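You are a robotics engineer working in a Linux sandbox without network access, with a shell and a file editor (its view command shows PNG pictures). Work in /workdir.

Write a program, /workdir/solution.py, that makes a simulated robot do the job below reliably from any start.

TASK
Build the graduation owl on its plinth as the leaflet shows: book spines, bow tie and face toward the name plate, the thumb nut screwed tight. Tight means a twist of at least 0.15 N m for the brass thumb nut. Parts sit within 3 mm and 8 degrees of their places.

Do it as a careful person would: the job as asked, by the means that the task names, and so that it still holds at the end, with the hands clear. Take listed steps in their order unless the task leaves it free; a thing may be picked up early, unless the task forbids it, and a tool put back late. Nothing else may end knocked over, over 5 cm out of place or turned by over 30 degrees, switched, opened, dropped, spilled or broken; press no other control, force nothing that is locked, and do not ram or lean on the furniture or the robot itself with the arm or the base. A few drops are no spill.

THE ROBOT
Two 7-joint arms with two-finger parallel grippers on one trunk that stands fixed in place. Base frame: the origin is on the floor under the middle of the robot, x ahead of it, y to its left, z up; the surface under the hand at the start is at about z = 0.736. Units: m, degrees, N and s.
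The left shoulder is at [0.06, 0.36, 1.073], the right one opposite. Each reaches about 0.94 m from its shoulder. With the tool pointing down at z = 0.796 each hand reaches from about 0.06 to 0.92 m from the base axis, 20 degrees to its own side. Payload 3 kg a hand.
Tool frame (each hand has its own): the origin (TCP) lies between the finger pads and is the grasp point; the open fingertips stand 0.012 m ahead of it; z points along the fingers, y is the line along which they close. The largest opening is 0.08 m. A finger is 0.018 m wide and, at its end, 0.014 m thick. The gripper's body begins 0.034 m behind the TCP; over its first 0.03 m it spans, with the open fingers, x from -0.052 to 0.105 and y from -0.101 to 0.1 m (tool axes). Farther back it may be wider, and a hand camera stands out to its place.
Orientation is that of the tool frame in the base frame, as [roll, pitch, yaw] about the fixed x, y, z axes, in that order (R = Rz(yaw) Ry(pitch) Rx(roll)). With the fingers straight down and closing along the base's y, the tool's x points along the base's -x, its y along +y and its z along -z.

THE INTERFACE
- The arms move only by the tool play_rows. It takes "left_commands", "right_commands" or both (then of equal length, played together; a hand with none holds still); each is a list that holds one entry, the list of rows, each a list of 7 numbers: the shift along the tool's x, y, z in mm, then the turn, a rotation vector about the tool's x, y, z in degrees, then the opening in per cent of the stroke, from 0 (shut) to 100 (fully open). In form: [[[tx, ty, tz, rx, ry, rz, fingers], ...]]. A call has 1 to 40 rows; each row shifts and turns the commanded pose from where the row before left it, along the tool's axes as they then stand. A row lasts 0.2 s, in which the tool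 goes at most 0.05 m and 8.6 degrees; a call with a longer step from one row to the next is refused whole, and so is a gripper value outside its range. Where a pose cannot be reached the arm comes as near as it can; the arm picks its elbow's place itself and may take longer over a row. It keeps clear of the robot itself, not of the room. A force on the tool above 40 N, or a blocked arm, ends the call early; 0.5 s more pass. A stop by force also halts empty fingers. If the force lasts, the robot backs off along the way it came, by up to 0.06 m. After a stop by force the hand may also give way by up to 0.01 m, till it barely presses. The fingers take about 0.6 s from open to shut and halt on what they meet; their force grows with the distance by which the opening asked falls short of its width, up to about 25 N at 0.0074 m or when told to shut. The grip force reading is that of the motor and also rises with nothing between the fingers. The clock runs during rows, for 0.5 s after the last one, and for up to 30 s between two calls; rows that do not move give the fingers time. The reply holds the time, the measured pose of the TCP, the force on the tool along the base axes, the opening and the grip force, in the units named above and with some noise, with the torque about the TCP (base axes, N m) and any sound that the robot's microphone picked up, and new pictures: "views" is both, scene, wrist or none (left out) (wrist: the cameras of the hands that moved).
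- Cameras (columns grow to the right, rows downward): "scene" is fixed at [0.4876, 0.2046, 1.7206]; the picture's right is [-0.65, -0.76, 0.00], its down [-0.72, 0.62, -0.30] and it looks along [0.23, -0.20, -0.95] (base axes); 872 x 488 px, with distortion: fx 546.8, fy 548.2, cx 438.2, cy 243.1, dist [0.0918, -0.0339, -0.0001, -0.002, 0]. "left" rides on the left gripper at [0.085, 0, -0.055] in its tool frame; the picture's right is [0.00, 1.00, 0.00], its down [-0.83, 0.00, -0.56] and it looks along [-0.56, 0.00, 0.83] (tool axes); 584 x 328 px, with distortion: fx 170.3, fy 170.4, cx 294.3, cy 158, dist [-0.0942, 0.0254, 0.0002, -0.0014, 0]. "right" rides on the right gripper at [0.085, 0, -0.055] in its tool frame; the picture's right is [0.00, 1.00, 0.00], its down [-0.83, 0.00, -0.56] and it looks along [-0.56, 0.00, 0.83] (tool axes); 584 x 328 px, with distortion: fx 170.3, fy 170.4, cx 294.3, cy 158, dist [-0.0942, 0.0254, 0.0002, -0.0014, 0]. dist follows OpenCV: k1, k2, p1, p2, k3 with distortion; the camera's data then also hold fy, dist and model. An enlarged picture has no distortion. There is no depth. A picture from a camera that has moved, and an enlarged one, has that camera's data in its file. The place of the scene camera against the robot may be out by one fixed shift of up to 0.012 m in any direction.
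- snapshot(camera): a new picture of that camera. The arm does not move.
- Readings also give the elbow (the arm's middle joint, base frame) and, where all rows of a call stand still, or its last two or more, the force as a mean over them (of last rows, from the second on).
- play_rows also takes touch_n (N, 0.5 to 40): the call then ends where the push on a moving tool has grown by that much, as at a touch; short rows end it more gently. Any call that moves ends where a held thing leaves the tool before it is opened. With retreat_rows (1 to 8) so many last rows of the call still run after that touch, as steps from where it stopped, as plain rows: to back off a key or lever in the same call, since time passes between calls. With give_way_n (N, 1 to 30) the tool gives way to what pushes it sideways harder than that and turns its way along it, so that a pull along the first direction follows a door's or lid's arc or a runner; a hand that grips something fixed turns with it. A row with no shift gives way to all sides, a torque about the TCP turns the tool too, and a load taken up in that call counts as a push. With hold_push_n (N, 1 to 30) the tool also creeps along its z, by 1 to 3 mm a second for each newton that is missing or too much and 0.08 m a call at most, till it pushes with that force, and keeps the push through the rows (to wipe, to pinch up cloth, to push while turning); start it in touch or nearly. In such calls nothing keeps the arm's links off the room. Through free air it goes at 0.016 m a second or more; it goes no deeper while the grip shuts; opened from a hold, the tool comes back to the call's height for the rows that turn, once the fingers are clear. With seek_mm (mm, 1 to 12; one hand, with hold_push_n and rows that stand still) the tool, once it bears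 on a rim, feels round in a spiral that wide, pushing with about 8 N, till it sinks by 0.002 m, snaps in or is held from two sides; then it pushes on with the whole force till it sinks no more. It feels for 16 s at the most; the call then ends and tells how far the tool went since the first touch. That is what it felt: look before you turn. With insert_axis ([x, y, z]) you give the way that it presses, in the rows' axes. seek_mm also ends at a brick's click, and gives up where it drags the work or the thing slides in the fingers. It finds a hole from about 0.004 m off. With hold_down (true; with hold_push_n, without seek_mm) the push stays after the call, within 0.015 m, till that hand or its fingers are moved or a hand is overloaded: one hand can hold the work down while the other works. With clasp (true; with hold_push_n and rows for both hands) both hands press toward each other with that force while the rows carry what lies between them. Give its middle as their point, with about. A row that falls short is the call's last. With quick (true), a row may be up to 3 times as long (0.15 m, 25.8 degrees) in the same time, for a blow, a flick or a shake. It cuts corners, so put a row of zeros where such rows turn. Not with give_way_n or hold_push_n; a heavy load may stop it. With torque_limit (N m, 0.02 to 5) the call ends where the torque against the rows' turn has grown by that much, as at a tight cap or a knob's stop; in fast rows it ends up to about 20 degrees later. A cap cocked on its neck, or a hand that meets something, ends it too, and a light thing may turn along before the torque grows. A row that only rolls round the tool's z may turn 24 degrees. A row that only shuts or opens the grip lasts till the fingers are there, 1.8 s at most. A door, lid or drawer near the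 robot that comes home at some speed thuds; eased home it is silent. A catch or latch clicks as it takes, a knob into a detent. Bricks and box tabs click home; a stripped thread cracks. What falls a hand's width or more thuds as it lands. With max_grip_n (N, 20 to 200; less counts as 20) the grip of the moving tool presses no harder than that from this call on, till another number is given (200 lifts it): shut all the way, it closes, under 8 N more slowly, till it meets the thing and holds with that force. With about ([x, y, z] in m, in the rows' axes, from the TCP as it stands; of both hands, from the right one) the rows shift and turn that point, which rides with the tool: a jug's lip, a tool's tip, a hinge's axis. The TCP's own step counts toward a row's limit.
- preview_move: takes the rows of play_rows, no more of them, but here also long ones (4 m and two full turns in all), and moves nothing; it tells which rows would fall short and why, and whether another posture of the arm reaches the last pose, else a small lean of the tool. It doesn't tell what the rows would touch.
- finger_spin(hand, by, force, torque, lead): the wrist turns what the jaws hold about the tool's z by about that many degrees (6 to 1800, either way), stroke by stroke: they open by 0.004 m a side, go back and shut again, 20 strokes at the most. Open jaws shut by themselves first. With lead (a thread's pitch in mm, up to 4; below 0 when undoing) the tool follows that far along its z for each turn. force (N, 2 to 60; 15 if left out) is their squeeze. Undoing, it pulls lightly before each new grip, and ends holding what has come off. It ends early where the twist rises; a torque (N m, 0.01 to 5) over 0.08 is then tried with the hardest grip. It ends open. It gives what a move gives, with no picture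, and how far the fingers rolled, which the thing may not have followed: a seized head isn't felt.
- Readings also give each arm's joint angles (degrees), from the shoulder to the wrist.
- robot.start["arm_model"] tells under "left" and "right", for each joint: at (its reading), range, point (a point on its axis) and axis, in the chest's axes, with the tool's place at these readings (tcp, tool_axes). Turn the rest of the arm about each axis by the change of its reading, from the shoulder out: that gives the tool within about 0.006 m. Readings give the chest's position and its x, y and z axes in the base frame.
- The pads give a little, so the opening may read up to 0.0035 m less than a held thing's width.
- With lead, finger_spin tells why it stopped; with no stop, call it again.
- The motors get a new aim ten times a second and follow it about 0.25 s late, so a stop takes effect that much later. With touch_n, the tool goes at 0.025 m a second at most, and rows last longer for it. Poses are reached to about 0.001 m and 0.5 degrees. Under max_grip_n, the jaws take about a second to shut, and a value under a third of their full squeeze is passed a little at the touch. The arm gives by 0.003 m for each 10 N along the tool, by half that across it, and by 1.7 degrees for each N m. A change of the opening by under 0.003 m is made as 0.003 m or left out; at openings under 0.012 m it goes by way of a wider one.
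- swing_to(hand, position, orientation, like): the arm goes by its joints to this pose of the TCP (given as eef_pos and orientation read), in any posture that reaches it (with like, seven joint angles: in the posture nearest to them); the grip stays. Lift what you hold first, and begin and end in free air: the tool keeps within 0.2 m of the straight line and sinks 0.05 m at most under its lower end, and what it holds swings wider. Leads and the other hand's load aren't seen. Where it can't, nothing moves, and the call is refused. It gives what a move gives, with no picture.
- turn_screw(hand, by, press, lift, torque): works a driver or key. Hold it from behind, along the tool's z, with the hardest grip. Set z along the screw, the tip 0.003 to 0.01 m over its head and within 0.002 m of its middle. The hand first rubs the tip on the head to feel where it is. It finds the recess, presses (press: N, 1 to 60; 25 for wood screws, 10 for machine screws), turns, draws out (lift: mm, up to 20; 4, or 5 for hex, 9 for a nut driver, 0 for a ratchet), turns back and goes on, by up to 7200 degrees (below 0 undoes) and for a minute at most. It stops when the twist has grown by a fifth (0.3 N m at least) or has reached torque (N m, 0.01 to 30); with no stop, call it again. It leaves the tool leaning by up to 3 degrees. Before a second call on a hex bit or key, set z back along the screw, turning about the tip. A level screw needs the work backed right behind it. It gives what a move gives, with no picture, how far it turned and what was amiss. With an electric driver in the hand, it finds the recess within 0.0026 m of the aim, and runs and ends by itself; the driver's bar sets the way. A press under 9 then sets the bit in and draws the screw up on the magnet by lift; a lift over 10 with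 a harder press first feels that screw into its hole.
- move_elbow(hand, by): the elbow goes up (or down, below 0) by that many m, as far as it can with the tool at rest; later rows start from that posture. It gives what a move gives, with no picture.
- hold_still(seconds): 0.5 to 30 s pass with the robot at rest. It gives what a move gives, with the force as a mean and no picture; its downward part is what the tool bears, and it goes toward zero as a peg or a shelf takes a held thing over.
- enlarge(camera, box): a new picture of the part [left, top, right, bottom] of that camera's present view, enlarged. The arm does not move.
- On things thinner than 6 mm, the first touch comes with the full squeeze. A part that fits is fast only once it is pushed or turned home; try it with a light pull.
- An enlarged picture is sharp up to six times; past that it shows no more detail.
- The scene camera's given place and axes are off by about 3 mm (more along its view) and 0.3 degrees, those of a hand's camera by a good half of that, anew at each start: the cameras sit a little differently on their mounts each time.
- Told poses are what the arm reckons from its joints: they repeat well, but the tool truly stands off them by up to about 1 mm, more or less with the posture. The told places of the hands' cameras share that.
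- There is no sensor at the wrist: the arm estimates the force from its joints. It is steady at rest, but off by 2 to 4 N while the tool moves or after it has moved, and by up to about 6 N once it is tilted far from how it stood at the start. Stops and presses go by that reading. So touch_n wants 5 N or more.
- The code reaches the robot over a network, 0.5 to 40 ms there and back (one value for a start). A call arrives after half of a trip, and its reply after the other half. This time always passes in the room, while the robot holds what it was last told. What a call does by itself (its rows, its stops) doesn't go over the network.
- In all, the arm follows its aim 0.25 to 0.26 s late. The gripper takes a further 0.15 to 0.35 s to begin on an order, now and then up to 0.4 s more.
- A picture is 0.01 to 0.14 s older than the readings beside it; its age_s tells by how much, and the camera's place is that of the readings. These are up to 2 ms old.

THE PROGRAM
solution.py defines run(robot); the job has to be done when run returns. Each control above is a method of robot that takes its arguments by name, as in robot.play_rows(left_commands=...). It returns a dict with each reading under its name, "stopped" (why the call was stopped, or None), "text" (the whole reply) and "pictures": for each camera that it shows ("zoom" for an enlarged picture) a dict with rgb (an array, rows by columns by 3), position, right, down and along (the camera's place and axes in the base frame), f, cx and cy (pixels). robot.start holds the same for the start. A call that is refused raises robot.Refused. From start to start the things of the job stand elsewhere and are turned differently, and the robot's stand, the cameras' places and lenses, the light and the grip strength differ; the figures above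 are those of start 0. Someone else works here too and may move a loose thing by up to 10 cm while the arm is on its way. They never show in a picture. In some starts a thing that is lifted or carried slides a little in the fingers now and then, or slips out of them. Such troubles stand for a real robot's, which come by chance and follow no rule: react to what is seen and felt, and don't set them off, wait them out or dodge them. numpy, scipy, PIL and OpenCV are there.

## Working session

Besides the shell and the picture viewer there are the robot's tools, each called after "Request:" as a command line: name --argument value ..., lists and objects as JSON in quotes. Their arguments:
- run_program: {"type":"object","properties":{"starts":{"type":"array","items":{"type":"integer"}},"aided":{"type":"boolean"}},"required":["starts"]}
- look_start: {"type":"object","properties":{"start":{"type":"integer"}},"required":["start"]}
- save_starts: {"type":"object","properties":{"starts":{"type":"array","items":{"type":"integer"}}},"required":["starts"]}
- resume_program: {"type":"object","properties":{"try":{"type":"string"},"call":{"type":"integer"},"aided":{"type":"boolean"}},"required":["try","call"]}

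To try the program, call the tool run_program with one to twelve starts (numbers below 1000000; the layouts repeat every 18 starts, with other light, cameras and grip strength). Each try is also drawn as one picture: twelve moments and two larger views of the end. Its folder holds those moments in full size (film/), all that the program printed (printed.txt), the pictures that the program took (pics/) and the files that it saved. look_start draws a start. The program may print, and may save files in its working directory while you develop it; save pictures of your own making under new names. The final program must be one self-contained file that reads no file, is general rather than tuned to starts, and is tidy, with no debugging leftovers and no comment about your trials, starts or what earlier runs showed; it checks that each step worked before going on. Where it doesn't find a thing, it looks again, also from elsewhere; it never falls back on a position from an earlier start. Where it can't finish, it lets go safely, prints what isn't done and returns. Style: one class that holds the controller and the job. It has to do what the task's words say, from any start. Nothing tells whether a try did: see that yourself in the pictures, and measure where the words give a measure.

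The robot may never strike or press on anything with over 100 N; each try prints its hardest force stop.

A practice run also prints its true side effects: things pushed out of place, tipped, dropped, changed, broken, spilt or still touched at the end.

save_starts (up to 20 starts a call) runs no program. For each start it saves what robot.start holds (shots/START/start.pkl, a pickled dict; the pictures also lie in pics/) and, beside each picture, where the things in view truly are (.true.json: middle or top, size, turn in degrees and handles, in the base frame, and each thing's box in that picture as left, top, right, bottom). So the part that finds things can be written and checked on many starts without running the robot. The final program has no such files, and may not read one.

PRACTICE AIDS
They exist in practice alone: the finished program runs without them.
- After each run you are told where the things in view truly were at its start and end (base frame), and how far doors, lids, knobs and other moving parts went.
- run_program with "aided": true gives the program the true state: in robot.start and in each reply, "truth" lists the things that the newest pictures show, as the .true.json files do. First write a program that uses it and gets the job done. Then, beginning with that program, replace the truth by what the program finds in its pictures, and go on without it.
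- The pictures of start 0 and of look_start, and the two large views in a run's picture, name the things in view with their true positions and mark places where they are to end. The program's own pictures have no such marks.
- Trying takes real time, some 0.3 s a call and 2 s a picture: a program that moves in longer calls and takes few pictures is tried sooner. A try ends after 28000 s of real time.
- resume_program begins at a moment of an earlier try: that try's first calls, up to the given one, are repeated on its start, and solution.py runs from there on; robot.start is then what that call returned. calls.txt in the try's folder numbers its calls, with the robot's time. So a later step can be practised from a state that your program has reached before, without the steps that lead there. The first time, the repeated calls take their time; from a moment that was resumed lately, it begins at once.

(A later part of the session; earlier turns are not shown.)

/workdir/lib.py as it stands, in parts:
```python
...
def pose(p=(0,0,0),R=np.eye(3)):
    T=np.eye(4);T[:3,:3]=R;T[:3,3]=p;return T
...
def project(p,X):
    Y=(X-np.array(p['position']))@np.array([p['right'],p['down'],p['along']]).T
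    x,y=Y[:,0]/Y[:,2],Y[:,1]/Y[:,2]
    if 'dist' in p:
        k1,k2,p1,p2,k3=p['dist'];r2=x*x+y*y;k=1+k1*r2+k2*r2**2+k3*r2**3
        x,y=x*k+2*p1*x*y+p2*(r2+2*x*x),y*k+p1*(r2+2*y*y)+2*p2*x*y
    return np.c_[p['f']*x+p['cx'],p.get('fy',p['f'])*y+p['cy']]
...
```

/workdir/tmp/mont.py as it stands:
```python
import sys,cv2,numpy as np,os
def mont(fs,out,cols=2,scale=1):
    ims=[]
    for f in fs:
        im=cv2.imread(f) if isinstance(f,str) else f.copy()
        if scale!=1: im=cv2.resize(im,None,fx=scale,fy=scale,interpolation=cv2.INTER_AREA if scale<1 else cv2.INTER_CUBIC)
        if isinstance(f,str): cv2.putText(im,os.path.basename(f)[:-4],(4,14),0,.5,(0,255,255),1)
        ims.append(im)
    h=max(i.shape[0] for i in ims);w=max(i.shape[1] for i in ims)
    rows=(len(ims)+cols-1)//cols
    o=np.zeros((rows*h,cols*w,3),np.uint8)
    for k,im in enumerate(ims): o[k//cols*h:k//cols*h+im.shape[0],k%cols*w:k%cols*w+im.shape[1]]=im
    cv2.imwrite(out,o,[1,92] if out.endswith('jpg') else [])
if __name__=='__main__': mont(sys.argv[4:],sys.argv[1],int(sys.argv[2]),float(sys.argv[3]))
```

Request:
run_program --starts '[9]' --aided true

```text
start 9: the program ran to its end; ended at 200 s after 179 calls; force stops 0; side effects: none; picture: runs/004_start9/film.png
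truly, at the start (base frame, m): owl plinth middle [0.8, 0.178, 0.829], turned -136.0 degrees; red wooden book middle [0.554, 0.433, 0.739], turned 12.0 degrees; green wooden book middle [0.713, 0.283, 0.739], turned -176.0 degrees; blue wooden book middle [0.582, 0.283, 0.739], turned -82.0 degrees; owl body middle [0.666, 0.517, 0.757], turned -21.0 degrees; owl wing middle [0.669, 0.356, 0.754], turned 24.0 degrees; owl wing middle [0.774, 0.37, 0.754], turned -49.0 degrees; bow tie collar middle [0.616, 0.169, 0.737], turned 61.0 degrees; owl head middle [0.697, 0.432, 0.751], turned -3.0 degrees; mortarboard middle [0.763, 0.032, 0.739], turned 169.0 degrees; gold tassel middle [0.669, 0.067, 0.767], turned -96.0 degrees; brass thumb nut middle [0.669, -0.037, 0.738], turned -47.0 degrees; crayon box middle [0.601, -0.157, 0.744], turned -86.0 degrees; raisin box middle [0.612, -0.251, 0.744], turned -83.0 degrees; wing stand middle [0.635, 0.072, 0.76], turned -96.0 degrees; sticker box middle [0.623, -0.345, 0.744], turned -80.0 degrees
truly, at the end (base frame, m): owl plinth middle [0.73, 0.178, 0.829], turned -36.0 degrees; red wooden book middle [0.554, 0.433, 0.739], turned 12.0 degrees; green wooden book middle [0.713, 0.283, 0.739], turned -176.0 degrees; blue wooden book middle [0.582, 0.283, 0.739], turned -82.0 degrees; owl body middle [0.666, 0.517, 0.757], turned -21.0 degrees; owl wing middle [0.669, 0.356, 0.754], turned 24.0 degrees; owl wing middle [0.774, 0.37, 0.754], turned -49.0 degrees; bow tie collar middle [0.616, 0.169, 0.737], turned 61.0 degrees; owl head middle [0.697, 0.432, 0.751], turned -3.0 degrees; mortarboard middle [0.763, 0.032, 0.739], turned 169.0 degrees; gold tassel middle [0.669, 0.067, 0.767], turned -96.0 degrees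; brass thumb nut middle [0.669, -0.037, 0.738], turned -47.0 degrees; sticker box middle [0.623, -0.345, 0.744], turned -80.0 degrees; raisin box middle [0.612, -0.251, 0.744], turned -83.0 degrees; crayon box middle [0.601, -0.157, 0.744], turned -86.0 degrees
ut the tool's z of: [270.0, -80.0]"]
move [0.73  0.178 1.   ]  t=186.7 real 0.5 left [0.7299, 0.1788, 0.9999] [180.0, -0.2, -126.0] F [0.3, 0.5, 0.0] M [0.02, 0.03, -0.21] op 0.04 0.1 [-118.2, -51.2, 112.7, 84.8, 48.0, 76.2, 44.5] None ["left joints allow a turn about the tool's z of: [270.0, -80.0]"]
move [0.7069 0.1462 0.9917]  t=188.2 real 0.7 left [0.7074, 0.1461, 0.9916] [179.8, 20.0, -125.7] F [1.1, 0.8, 0.7] M [0.04, 0.0, -0.14] op 0.08 0.2 [-101.1, -57.9, 104.1, 95.4, 41.8, 62.2, 52.1] None ["left joints allow a turn about the tool's z of: [290.0, -70.0]"]
zoom left [245, 132, 343, 187] 1002.4 293.0 154.6 real 0.2
zoom left [193, 16, 393, 128] 449.3 294.4 406.6 real 0.2
move [0.6907 0.178  0.9917]  t=190.6 real 1.0 left [0.69, 0.1776, 0.9919] [-179.9, 20.4, 179.9] F [1.4, 0.3, 0.2] M [0.03, 0.08, -0.2] op 0.08 0.1 [-101.6, -35.4, 113.8, 114.0, 43.6, 36.8, -10.4] None ["left joints allow a turn about the tool's z of: [230.0, -140.0]"]
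zoom left [246, 131, 344, 186] 1002.4 287.2 160.3 real 0.2
zoom left [195, 14, 395, 127] 444.1 288.5 408.2 real 0.2
move [0.6929 0.2049 0.988 ]  t=192.5 real 0.9 left [0.6939, 0.2046, 0.9878] [180.0, 24.7, 143.9] F [1.0, 0.0, -0.5] M [0.03, 0.01, -0.15] op 0.08 0.0 [-117.8, -24.2, 128.2, 116.0, 52.1, 34.6, -59.6] None ["left joints allow a turn about the tool's z of: [160.0, -180.0]"]
zoom left [244, 131, 342, 186] 1004.1 299.4 160.7 real 0.2
zoom left [193, 6, 393, 119] 440.6 294.1 428.7 real 0.2
move [0.7256 0.203  0.9974]  t=194.6 real 1.0 left [0.7257, 0.2035, 0.997] [-179.7, 10.0, 100.4] F [-0.4, -0.6, 0.3] M [0.09, -0.12, -0.02] op 0.08 0.0 [-131.6, -34.2, 134.0, 93.2, 37.9, 63.8, -89.2] None ["left joints allow a turn about the tool's z of: [130.0, -220.0]"]
zoom left [245, 132, 343, 187] 1002.4 293.0 154.6 real 0.2
zoom left [194, 33, 394, 145] 458.4 291.5 362.3 real 0.2
move [0.7491 0.2043 0.9948]  t=196.7 real 1.0 left [0.7488, 0.2041, 0.9952] [179.7, 15.0, 53.8] F [0.2, -1.0, 0.7] M [0.15, -0.02, -0.15] op 0.08 0.1 [-140.2, -46.0, 133.4, 73.6, 44.2, 84.1, -135.1] None ["left joints allow a turn about the tool's z of: [80.0, -260.0]"]
zoom left [244, 131, 342, 186] 1004.1 299.4 160.7 real 0.3
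zoom left [193, 24, 393, 136] 453.6 294.4 386.0 real 0.2
move [0.45 0.45 1.05]  t=200.5 real 1.9 left [0.4504, 0.4505, 1.051] [-180.0, 0.4, -179.9] F [2.0, -1.2, -0.1] M [0.12, 0.12, -0.13] op 0.08 0.0 [-77.6, -47.7, 57.4, 144.2, 41.3, 71.5, -46.4] None ["left joints allow a turn about the tool's z of: [190.0, -180.0]"]
```

```bash
cd /workdir; grep -v zoom runs/004_start9/printed.txt | sed 's/, *"\?\(left\|right\) joints allow.*//; s/\["\(left\|right\) joints allow.*//' | grep -E "reach|^grip|^  t=|0.178 0\.[89]" | cut -c1-400; F=($(ls runs/004_start9/pics/*zoom.png)); echo ${#F[@]}; python3 tmp/mont.py tmp/a.jpg 3 1 ${F[@]:0:15};python3 tmp/mont.py tmp/b.jpg 3 1 ${F[@]:15:15};python3 tmp/mont.py tmp/c.jpg 3 1 ${F[@]:30:21}
```

```text
move [ 0.7081 -0.037   0.7949]  t=116.4 real 1.3 right [0.6983, -0.0384, 0.7951] [-179.9, -26.1, 179.8] F [0.7, -2.3, 0.3] M [-0.07, 0.16, -0.12] op 0.08 0.1 [16.7, 79.3, 23.0, 30.2, -11.5, 96.0, 27.6] None ['right hand out of reach, approached as far as the arm can: row 9 (row 9: the arm is stretched; short by 0.008 m and 7.0 degrees)'
move [0.7078 0.0629 0.8439]  t=134.6 real 1.0 right [0.6836, 0.066, 0.8439] [-180.0, -17.4, 174.0] F [0.4, -0.5, -0.3] M [-0.12, 0.12, -0.17] op 0.08 0.1 [22.3, 75.2, 28.6, 32.6, -16.5, 88.8, 42.1] None ['right hand out of reach, approached as far as the arm can: row 6 (row 6: the arm is stretched; short by 0.011 m and 7.0 degrees)'
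move [0.7819 0.0353 1.    ]  t=148.2 real 0.7 right [0.7152, 0.0469, 0.9993] [-179.7, -5.9, -177.1] F [0.2, -1.2, -0.7] M [0.15, -0.02, -0.27] op 0.08 0.2 [18.0, 63.1, 38.4, 35.6, -30.4, 92.8, 36.2] None ['right hand out of reach, approached as far as the arm can: row 1 (row 1: the arm is stretched; short by 0.004 m and 1.0 degrees)'
move [0.7819 0.0353 0.823 ]  t=149.3 real 0.6 right [0.7175, 0.0454, 0.9911] [-179.5, -6.5, -176.6] F [0.1, -1.2, -0.6] M [0.22, 0.04, -0.26] op 0.08 0.0 [22.2, 68.5, 36.5, 24.4, -30.5, 97.2, 33.2] None ['right hand out of reach, approached as far as the arm can: row 1 (row 1: the arm is stretched; short by 0.029 m and 2.0 degrees)'
move [ 0.7921 -0.0111  0.8077]  t=155.7 real 0.9 right [0.7816, -0.0126, 0.8075] [-180.0, 30.2, -67.3] F [0.8, -1.6, -0.9] M [0.04, 0.26, -0.07] op 0.08 0.0 [4.0, 89.9, 62.9, 28.2, -34.7, 75.9, -90.5] None ['right hand out of reach, approached as far as the arm can: row 5 (row 5: the arm is stretched; short by 0.004 m and 4.0 degrees)'
move [ 0.7921 -0.0111  1.    ]  t=157.7 real 1.0 right [0.7854, -0.0129, 0.9227] [-179.0, 11.7, -60.2] F [-0.7, -1.6, -1.1] M [0.0, -0.03, -0.14] op 0.08 0.1 [13.1, 76.5, 43.7, 23.5, -30.7, 85.5, -91.5] None ['right hand out of reach, approached as far as the arm can: row 4 (row 4: the arm is stretched; short by 0.039 m and 6.0 degrees)'
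move [ 0.7921 -0.0111  1.    ]  t=160.8 real 1.5 right [0.7887, -0.0111, 0.9807] [177.8, 2.8, -150.2] F [-0.9, -1.8, 0.5] M [0.01, -0.05, -0.02] op 0.08 0.1 [18.1, 67.2, 24.5, 27.9, -20.3, 84.3, -0.8] None ['right hand out of reach, approached as far as the arm can: row 13 (row 13: the arm is stretched; short by 0.006 m and 8.0 degrees)'
move [0.8   0.178 0.98 ]  t=167.5 real 1.7 left [0.8008, 0.179, 0.9797] [180.0, -0.4, 134.2] F [-0.8, 0.1, 0.2] M [0.04, -0.12, -0.1] op 0.0322 0.1 [-139.9, -55.9, 131.9, 60.6, 38.8, 78.3, -47.1] None 
move [0.8   0.178 0.9  ]  t=171.2 real 1.6 left [0.8004, 0.1781, 0.9009] [179.7, 0.2, 134.3] F [0.9, 0.0, 1.3] M [0.02, 0.03, -0.13] op 0.0322 0.0 [-139.4, -59.5, 135.1, 65.9, 40.5, 69.1, -48.6] None 
grip 0  t=172.5 real 0.9 left [0.8005, 0.1782, 0.9006] [179.8, 0.2, 133.8] F [1.4, 0.0, 1.7] M [-0.02, 0.2, -0.14] op 0.01 22.9 [-139.5, -59.5, 135.2, 65.8, 40.5, 69.2, -49.1] None 
  t=174.0 real 1.3 left [0.8005, 0.1782, 0.9006] [179.8, 0.2, 133.8] F [1.5, -0.1, 1.6] M [-0.03, 0.21, -0.13] op 0.01 22.9 [-139.5, -59.5, 135.2, 65.8, 40.5, 69.2, -49.1] None []
move [0.8   0.178 0.98 ]  t=175.5 real 1.6 left [0.7998, 0.1781, 0.9805] [-179.9, 0.1, 134.3] F [0.6, 0.6, -2.8] M [-0.03, -0.14, -0.15] op 0.01 23.2 [-139.6, -55.5, 132.0, 61.5, 38.9, 77.7, -47.2] None 
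  t=177.0 real 1.2 left [0.7999, 0.1781, 0.9804] [-179.9, 0.1, 134.3] F [0.7, 0.5, -2.9] M [-0.06, -0.08, -0.12] op 0.01 22.6 [-139.6, -55.5, 132.0, 61.5, 38.9, 77.7, -47.2] None []
move [0.73  0.178 0.98 ]  t=180.1 real 3.2 left [0.7297, 0.1778, 0.9803] [180.0, 0.1, -126.4] F [2.0, 1.0, -1.2] M [-0.03, 0.2, -0.15] op 0.01 23.1 [-118.4, -51.5, 114.6, 86.2, 47.8, 73.5, 44.1] None 
move [0.73  0.178 0.898]  t=184.3 real 3.9 left [0.7302, 0.1778, 0.9003] [-179.9, 0.1, -126.0] F [-0.8, 0.6, 1.9] M [-0.04, 0.05, 0.02] op 0.01 23.0 [-119.8, -57.1, 118.8, 88.6, 53.0, 66.9, 42.1] stopped in row 3 (left hand): the force on the tool changed by as much as was asked; the commanded pose now lies on the row's line, as far along as the tool got 
grip 50  t=185.6 real 1.0 left [0.7302, 0.1778, 0.9003] [-179.9, 0.1, -126.0] F [-0.3, 0.7, 1.5] M [-0.15, -0.04, -0.01] op 0.04 0.0 [-119.8, -57.1, 118.8, 88.5, 53.0, 66.9, 42.2] None 
51
```

View /workdir/tmp/a.jpg

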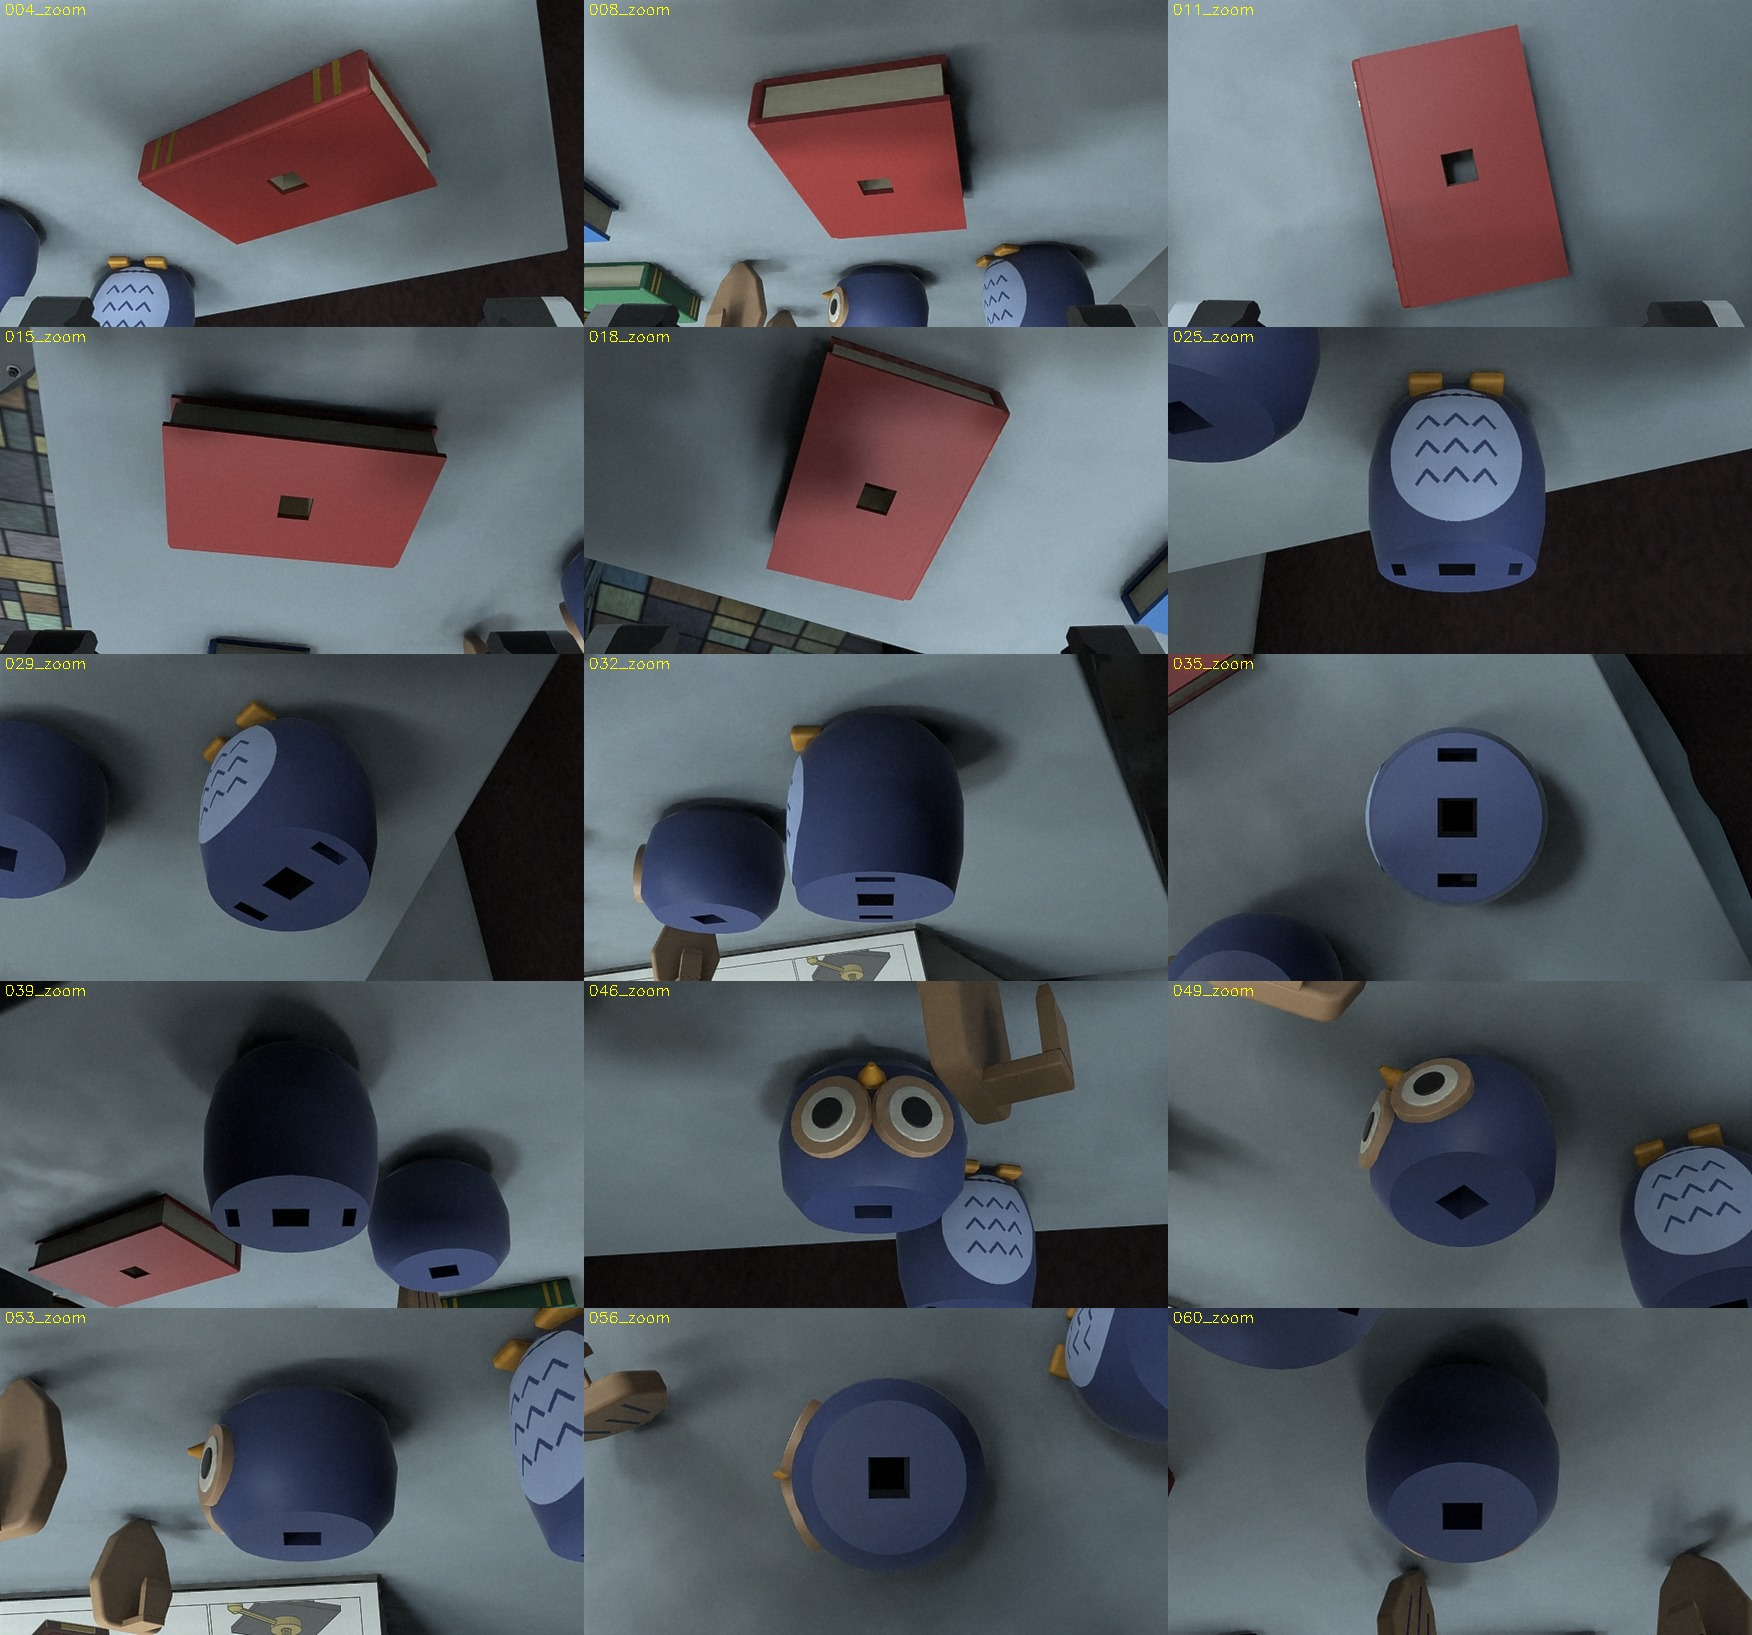

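View /workdir/tmp/b.jpg

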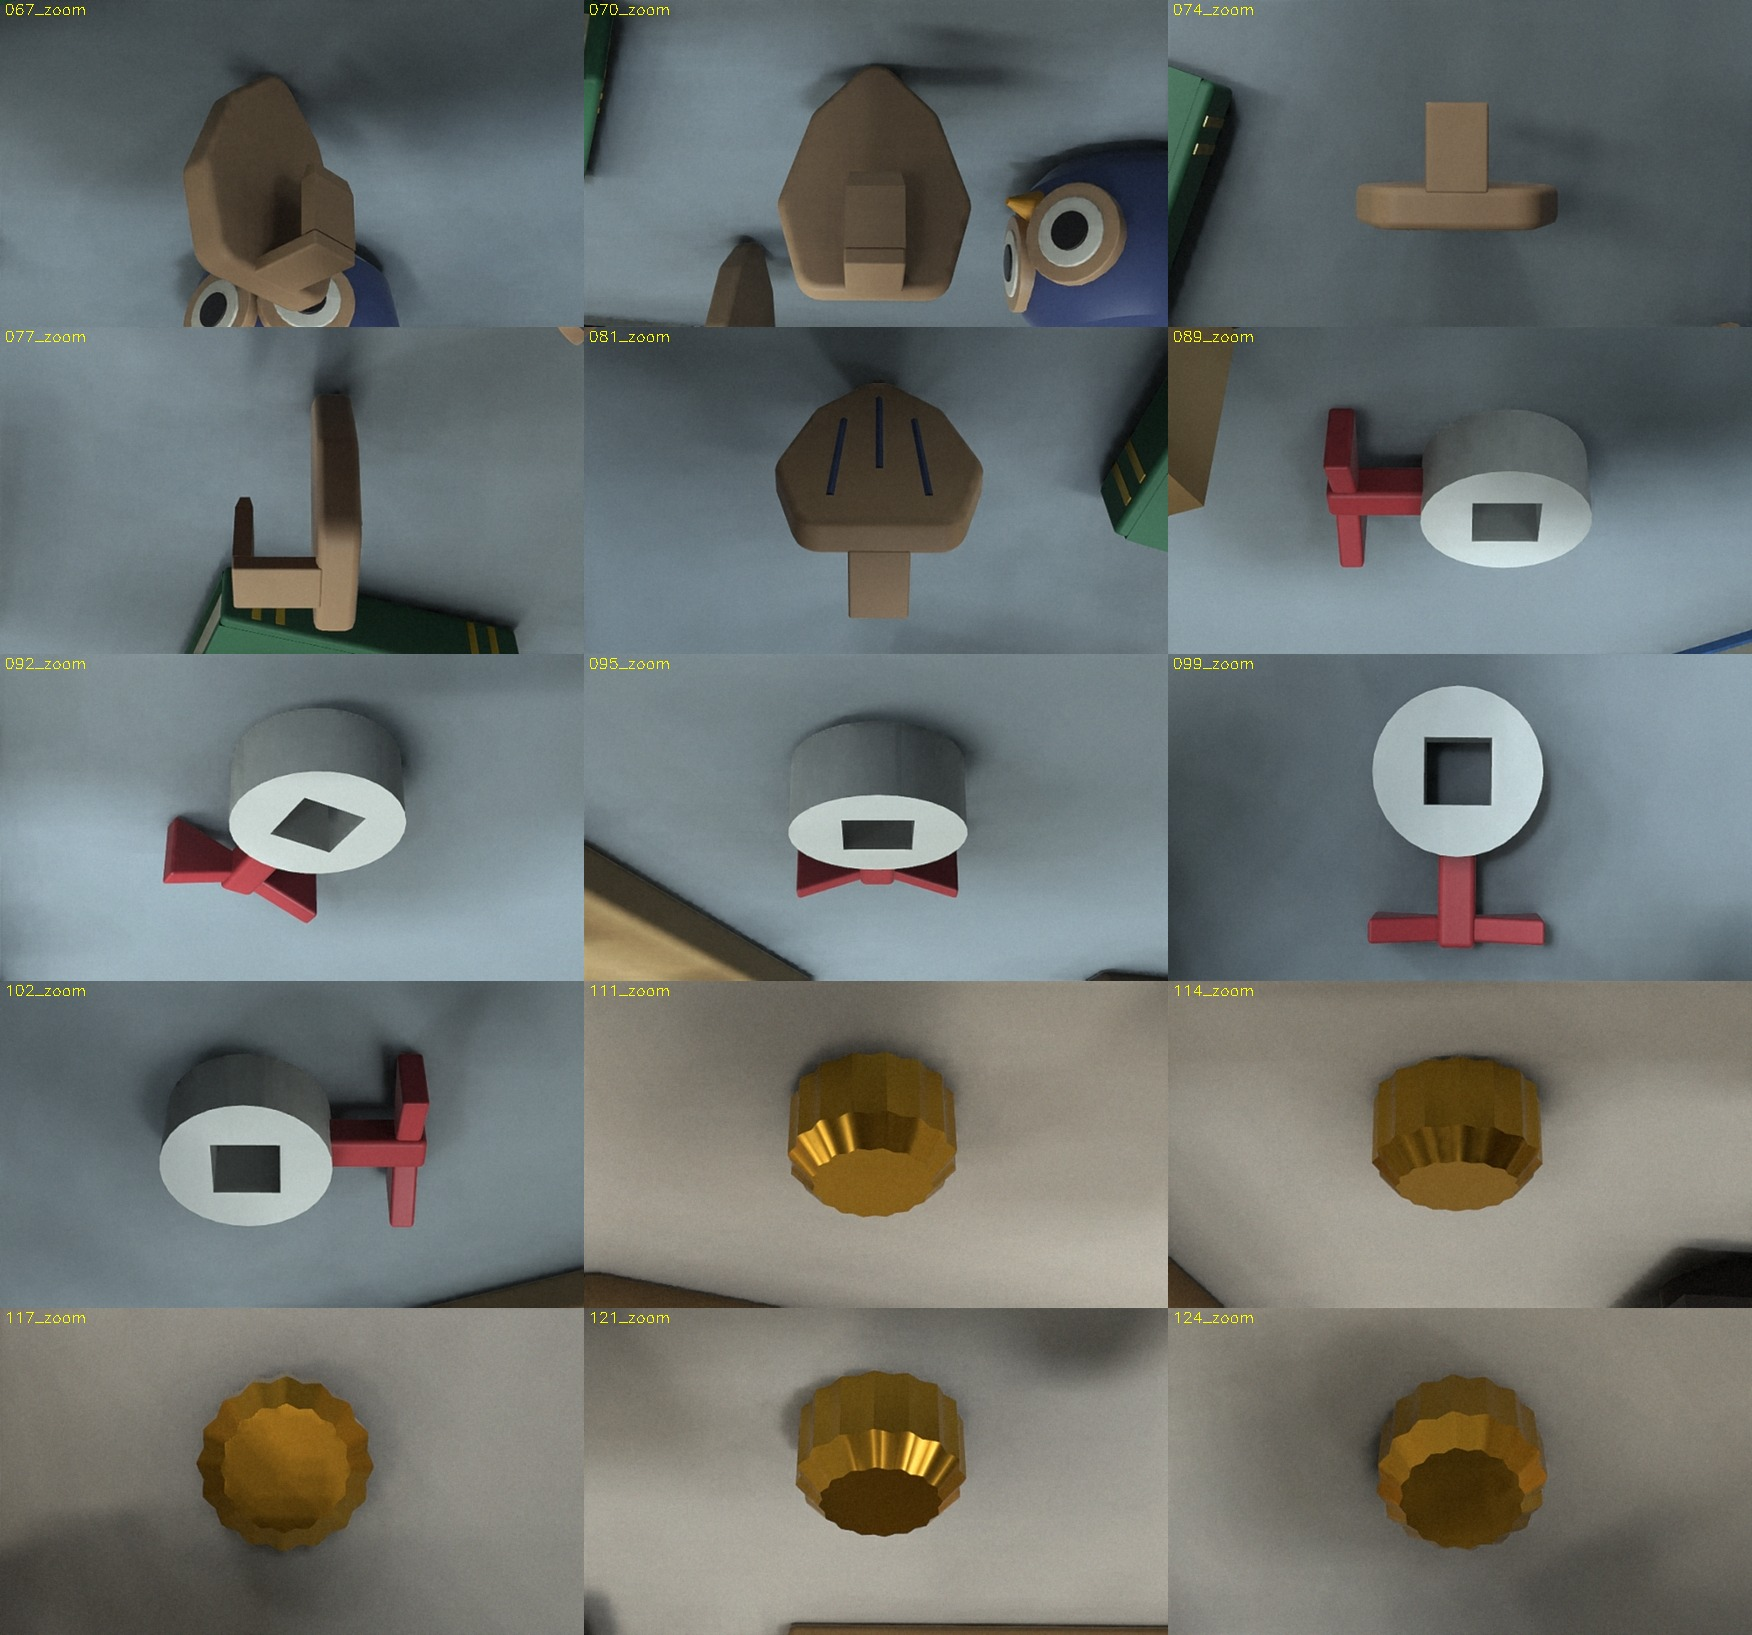

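View /workdir/tmp/c.jpg

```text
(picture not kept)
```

```bash
cd /workdir; cat > tmp/rect.py <<'E'
import sys; sys.path[:0]=['/workdir','/workdir/tmp']
from lib import *
from mont import mont
def rect(p,T,o,a,b,ra,rb,s=10,grid=5,gain=1.0):
    """plane o + u a + v b (mm, in frame T)"""
    u=np.arange(ra[0],ra[1],1/s);v=np.arange(rb[1],rb[0],-1/s)
    U,V=np.meshgrid(u,v)
    X=(np.array(o)+U[...,None]*np.array(a)+V[...,None]*np.array(b)).reshape(-1,3)/1000
    q=project(p,X@T[:3,:3].T+T[:3,3]).reshape(*U.shape,2).astype(np.float32)
    im=cv2.remap(p['rgb'][...,::-1],q,None,cv2.INTER_CUBIC)
    im=(255*(im/255.)**(1/gain)).astype(np.uint8)
    ov=im.copy()
    for g in range(int(np.ceil(ra[0]/grid))*grid,ra[1],grid):
        x=int(round((g-ra[0])*s));cv2.line(ov,(x,0),(x,9999),(0,255,0),1)
    for g in range(int(np.ceil(rb[0]/grid))*grid,rb[1],grid):
        y=int(round((rb[1]-g)*s));cv2.line(ov,(0,y),(9999,y),(0,255,0),1)
    im=cv2.addWeighted(im,.75,ov,.25,0)
    for g in range(int(np.ceil(ra[0]/grid))*grid,ra[1],grid): cv2.putText(im,str(g),(int((g-ra[0])*s)+1,10),0,.35,(0,255,255),1)
    for g in range(int(np.ceil(rb[0]/grid))*grid,rb[1],grid): cv2.putText(im,str(g),(1,int((rb[1]-g)*s)-1),0,.35,(0,255,255),1)
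    return im
if __name__=='__main__':
    L=pickle.load(open('runs/003_start2/log.pkl','rb'))
    P=[l[2] for l in L]
    T1=pose([0.5609, 0.0001, 0.9507],Rot.from_euler('xyz',[-149.3, 0.2, 172.5],degrees=True).as_matrix())
    T2=pose([0.5586, 0.0001, 0.9497],Rot.from_euler('xyz',[-180.0, 30.7, 82.1],degrees=True).as_matrix())
    a=rect(P[3],T1,(0,0,0),(1,0,0),(0,0,-1),(-80,130),(-30,220),4,10,1.8)
    b=rect(P[5],T2,(0,0,0),(0,1,0),(0,0,-1),(-120,120),(-30,220),4,10,1.8)
    cv2.imwrite('tmp/a.jpg',np.hstack([a,b]),[1,90])
    print(np.linalg.inv(T1)@np.r_[P[3]['position'],1],np.linalg.inv(T2)@np.r_[P[3]['position'],1])
E
python3 tmp/rect.py; grep -o "{'name': 'owl leaflet[^}]*}" -r runs/*/printed.txt | head -2; grep -ho '{"name": "\(gift tray\|folded yellow t-shirt\)[^}]*}' shots/*/pics/*.true.json | head -4
```

```text
[-0.0987 -0.699  -0.0474  1.    ] [-0.6988  0.1036 -0.0491  1.    ]
{"name": "folded yellow t-shirt", "centre": [0.856, -0.331, 0.775], "size": [0.189, 0.229, 0.021], "yaw": -88.0, "tilt": 0, "foot_top_z": [0.762, 0.787], "box": [-8, 183, 121, 236]}
{"name": "folded yellow t-shirt", "centre": [0.856, -0.331, 0.775], "size": [0.189, 0.229, 0.021], "yaw": -88.0, "tilt": 0, "foot_top_z": [0.762, 0.787], "box": [189, 138, 270, 204]}
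{"name": "folded yellow t-shirt", "centre": [0.856, -0.331, 0.775], "size": [0.189, 0.229, 0.021], "yaw": -88.0, "tilt": 0, "foot_top_z": [0.762, 0.787], "box": [637, 80, 741, 179]}
{"name": "gift tray", "centre": [0.813, -0.51, 0.762], "size": [0.27, 0.36, 0.03], "yaw": -92.0, "tilt": 0, "foot_top_z": [0.747, 0.777], "box": [-102, 78, 133, 218]}
```

View /workdir/tmp/a.jpg

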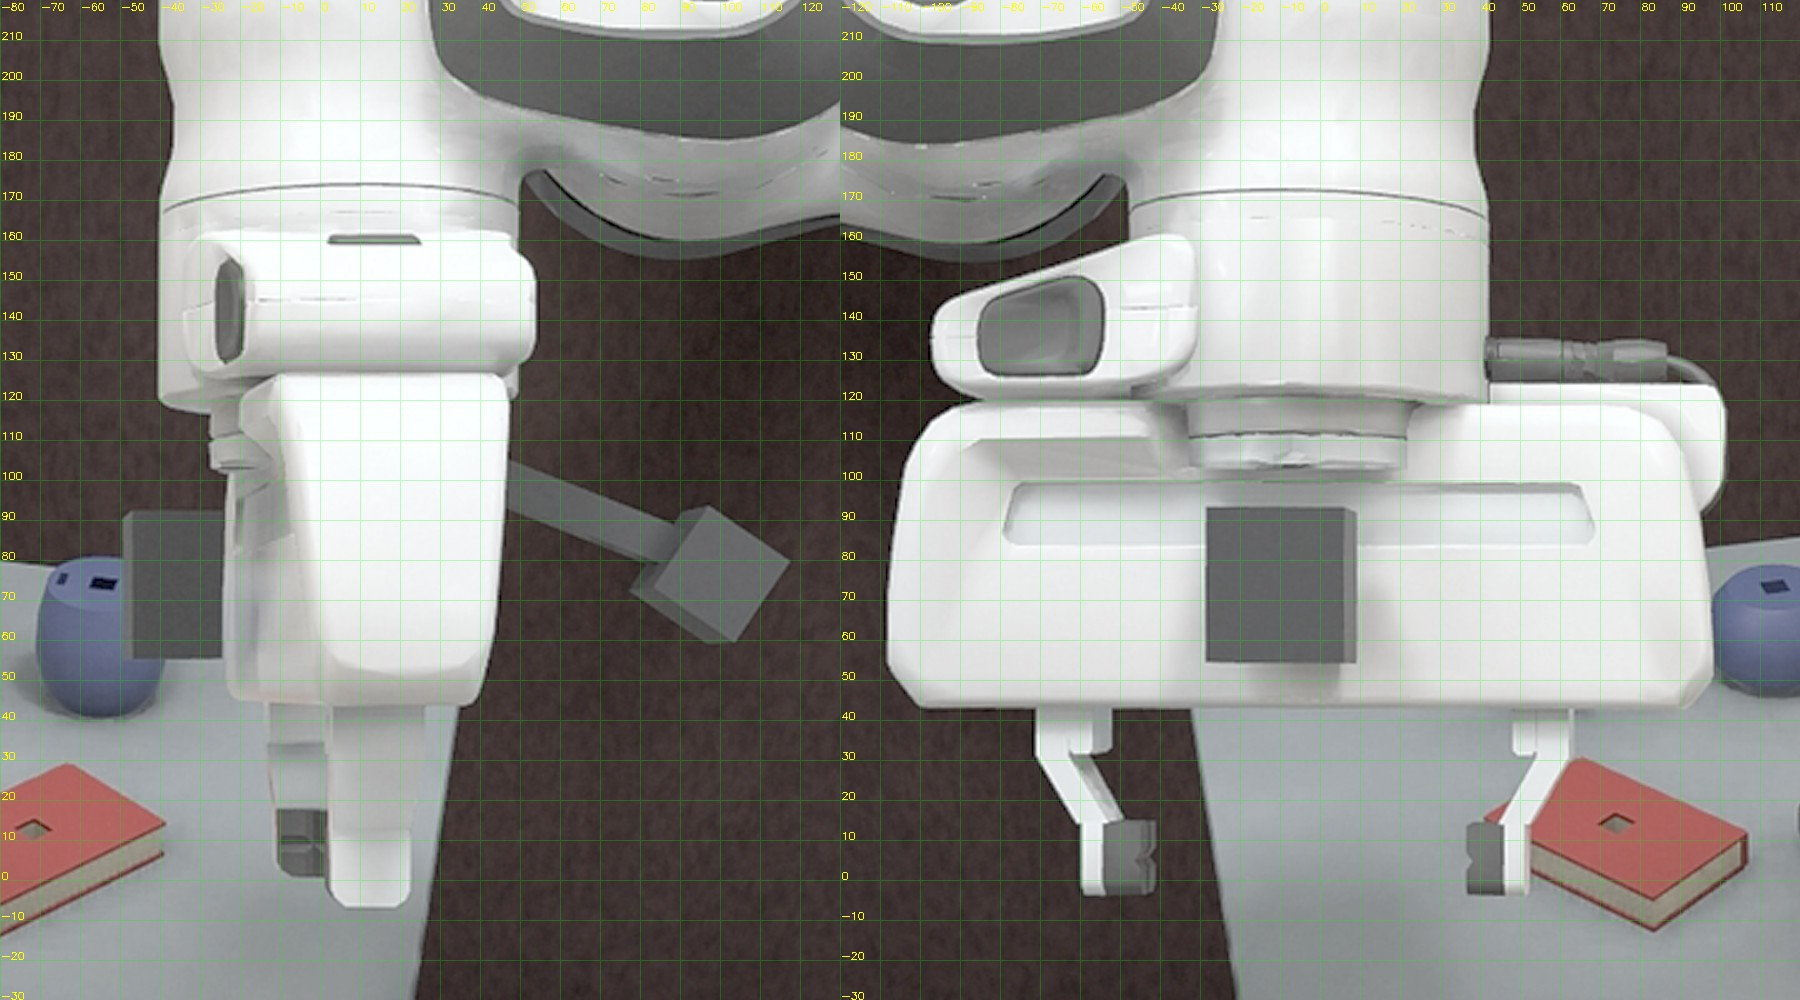

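```bash
cd /workdir; cat > tmp/r2.py <<'E'
from rect import *
L=[l for l in pickle.load(open('/workdir/runs/004_start9/log.pkl','rb')) if 'dist' not in l[2]]
P=[l[2] for l in L];Z=0.731
X,Y,Zz=np.eye(3)
def F(x,y,yaw,off=(0,0,0)): return pose([x,y,Z],rz(yaw))@pose(np.array(off)/1000)
W=F(0.669,0.356,24,(7,0,0)); B=F(.666,.517,-21);H=F(.697,.432,-3,(0,3,0));C=F(.616,.169,61,(0,7,0));N=F(.669,-.037,0);TS=F(.669,.067,-96,(-21,0,0));PL=F(.73,.178,-36);M=F(.763,.032,79)
if __name__=='__main__':
  ims=[rect(P[16],W,(0,0,0),Y,Zz,(-24,24),(-6,54),9,gain=1.6),rect(P[18],W,(0,5,0),X,Zz,(-28,20),(-6,54),9,gain=1.6),rect(P[17],W,(0,0,45),X,Y,(-28,20),(-30,30),9,gain=1.6),rect(P[16],W,(-17.5,0,0),Y,Zz,(-24,24),(-6,54),9,gain=1.6),
  rect(P[23],C,(0,0,12),X,Y,(-24,24),(-36,24),9,gain=1.3),rect(P[30],TS,(0,0,0),X,Zz,(-13,59),(0,75),6,gain=1.3),rect(P[45],PL,(0,0,0),Y,Zz,(-12,12),(168,200),17,gain=1.6),rect(P[8],B,(0,0,52),X,Y,(-30,30),(-30,30),7,gain=1.6)]
  mont(ims,'/workdir/tmp/a.jpg',4)
  ims=[rect(P[5],B,(0,0,0),X,Zz,(-35,35),(-10,65),6,gain=1.6),rect(P[12],H,(0,0,0),Y,Zz,(-38,32),(-12,55),6,gain=1.6),rect(P[10],H,(0,-27,0),X,Zz,(-35,35),(-12,55),6,gain=1.6),rect(P[13],H,(0,0,22),X,Y,(-35,35),(-38,32),6,gain=1.6),
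  rect(P[5],B,(0,-26,0),X,Zz,(-35,35),(-10,65),6,gain=1.6),rect(P[31],TS,(0,0,56),X,Y,(-13,59),(-20,20),6,gain=1.6),rect(P[42],PL,(0,-42.5,0),X,Zz,(-60,60),(-20,30),3.6,10,gain=1.6),rect(P[1],F(.554,.433,12),(-42,0,0),Y,Zz,(-35,35),(-10,30),6,gain=1.6)]
  mont(ims,'/workdir/tmp/b.jpg',4)
E
cd tmp; python3 r2.py
```

```text
(no output)
```

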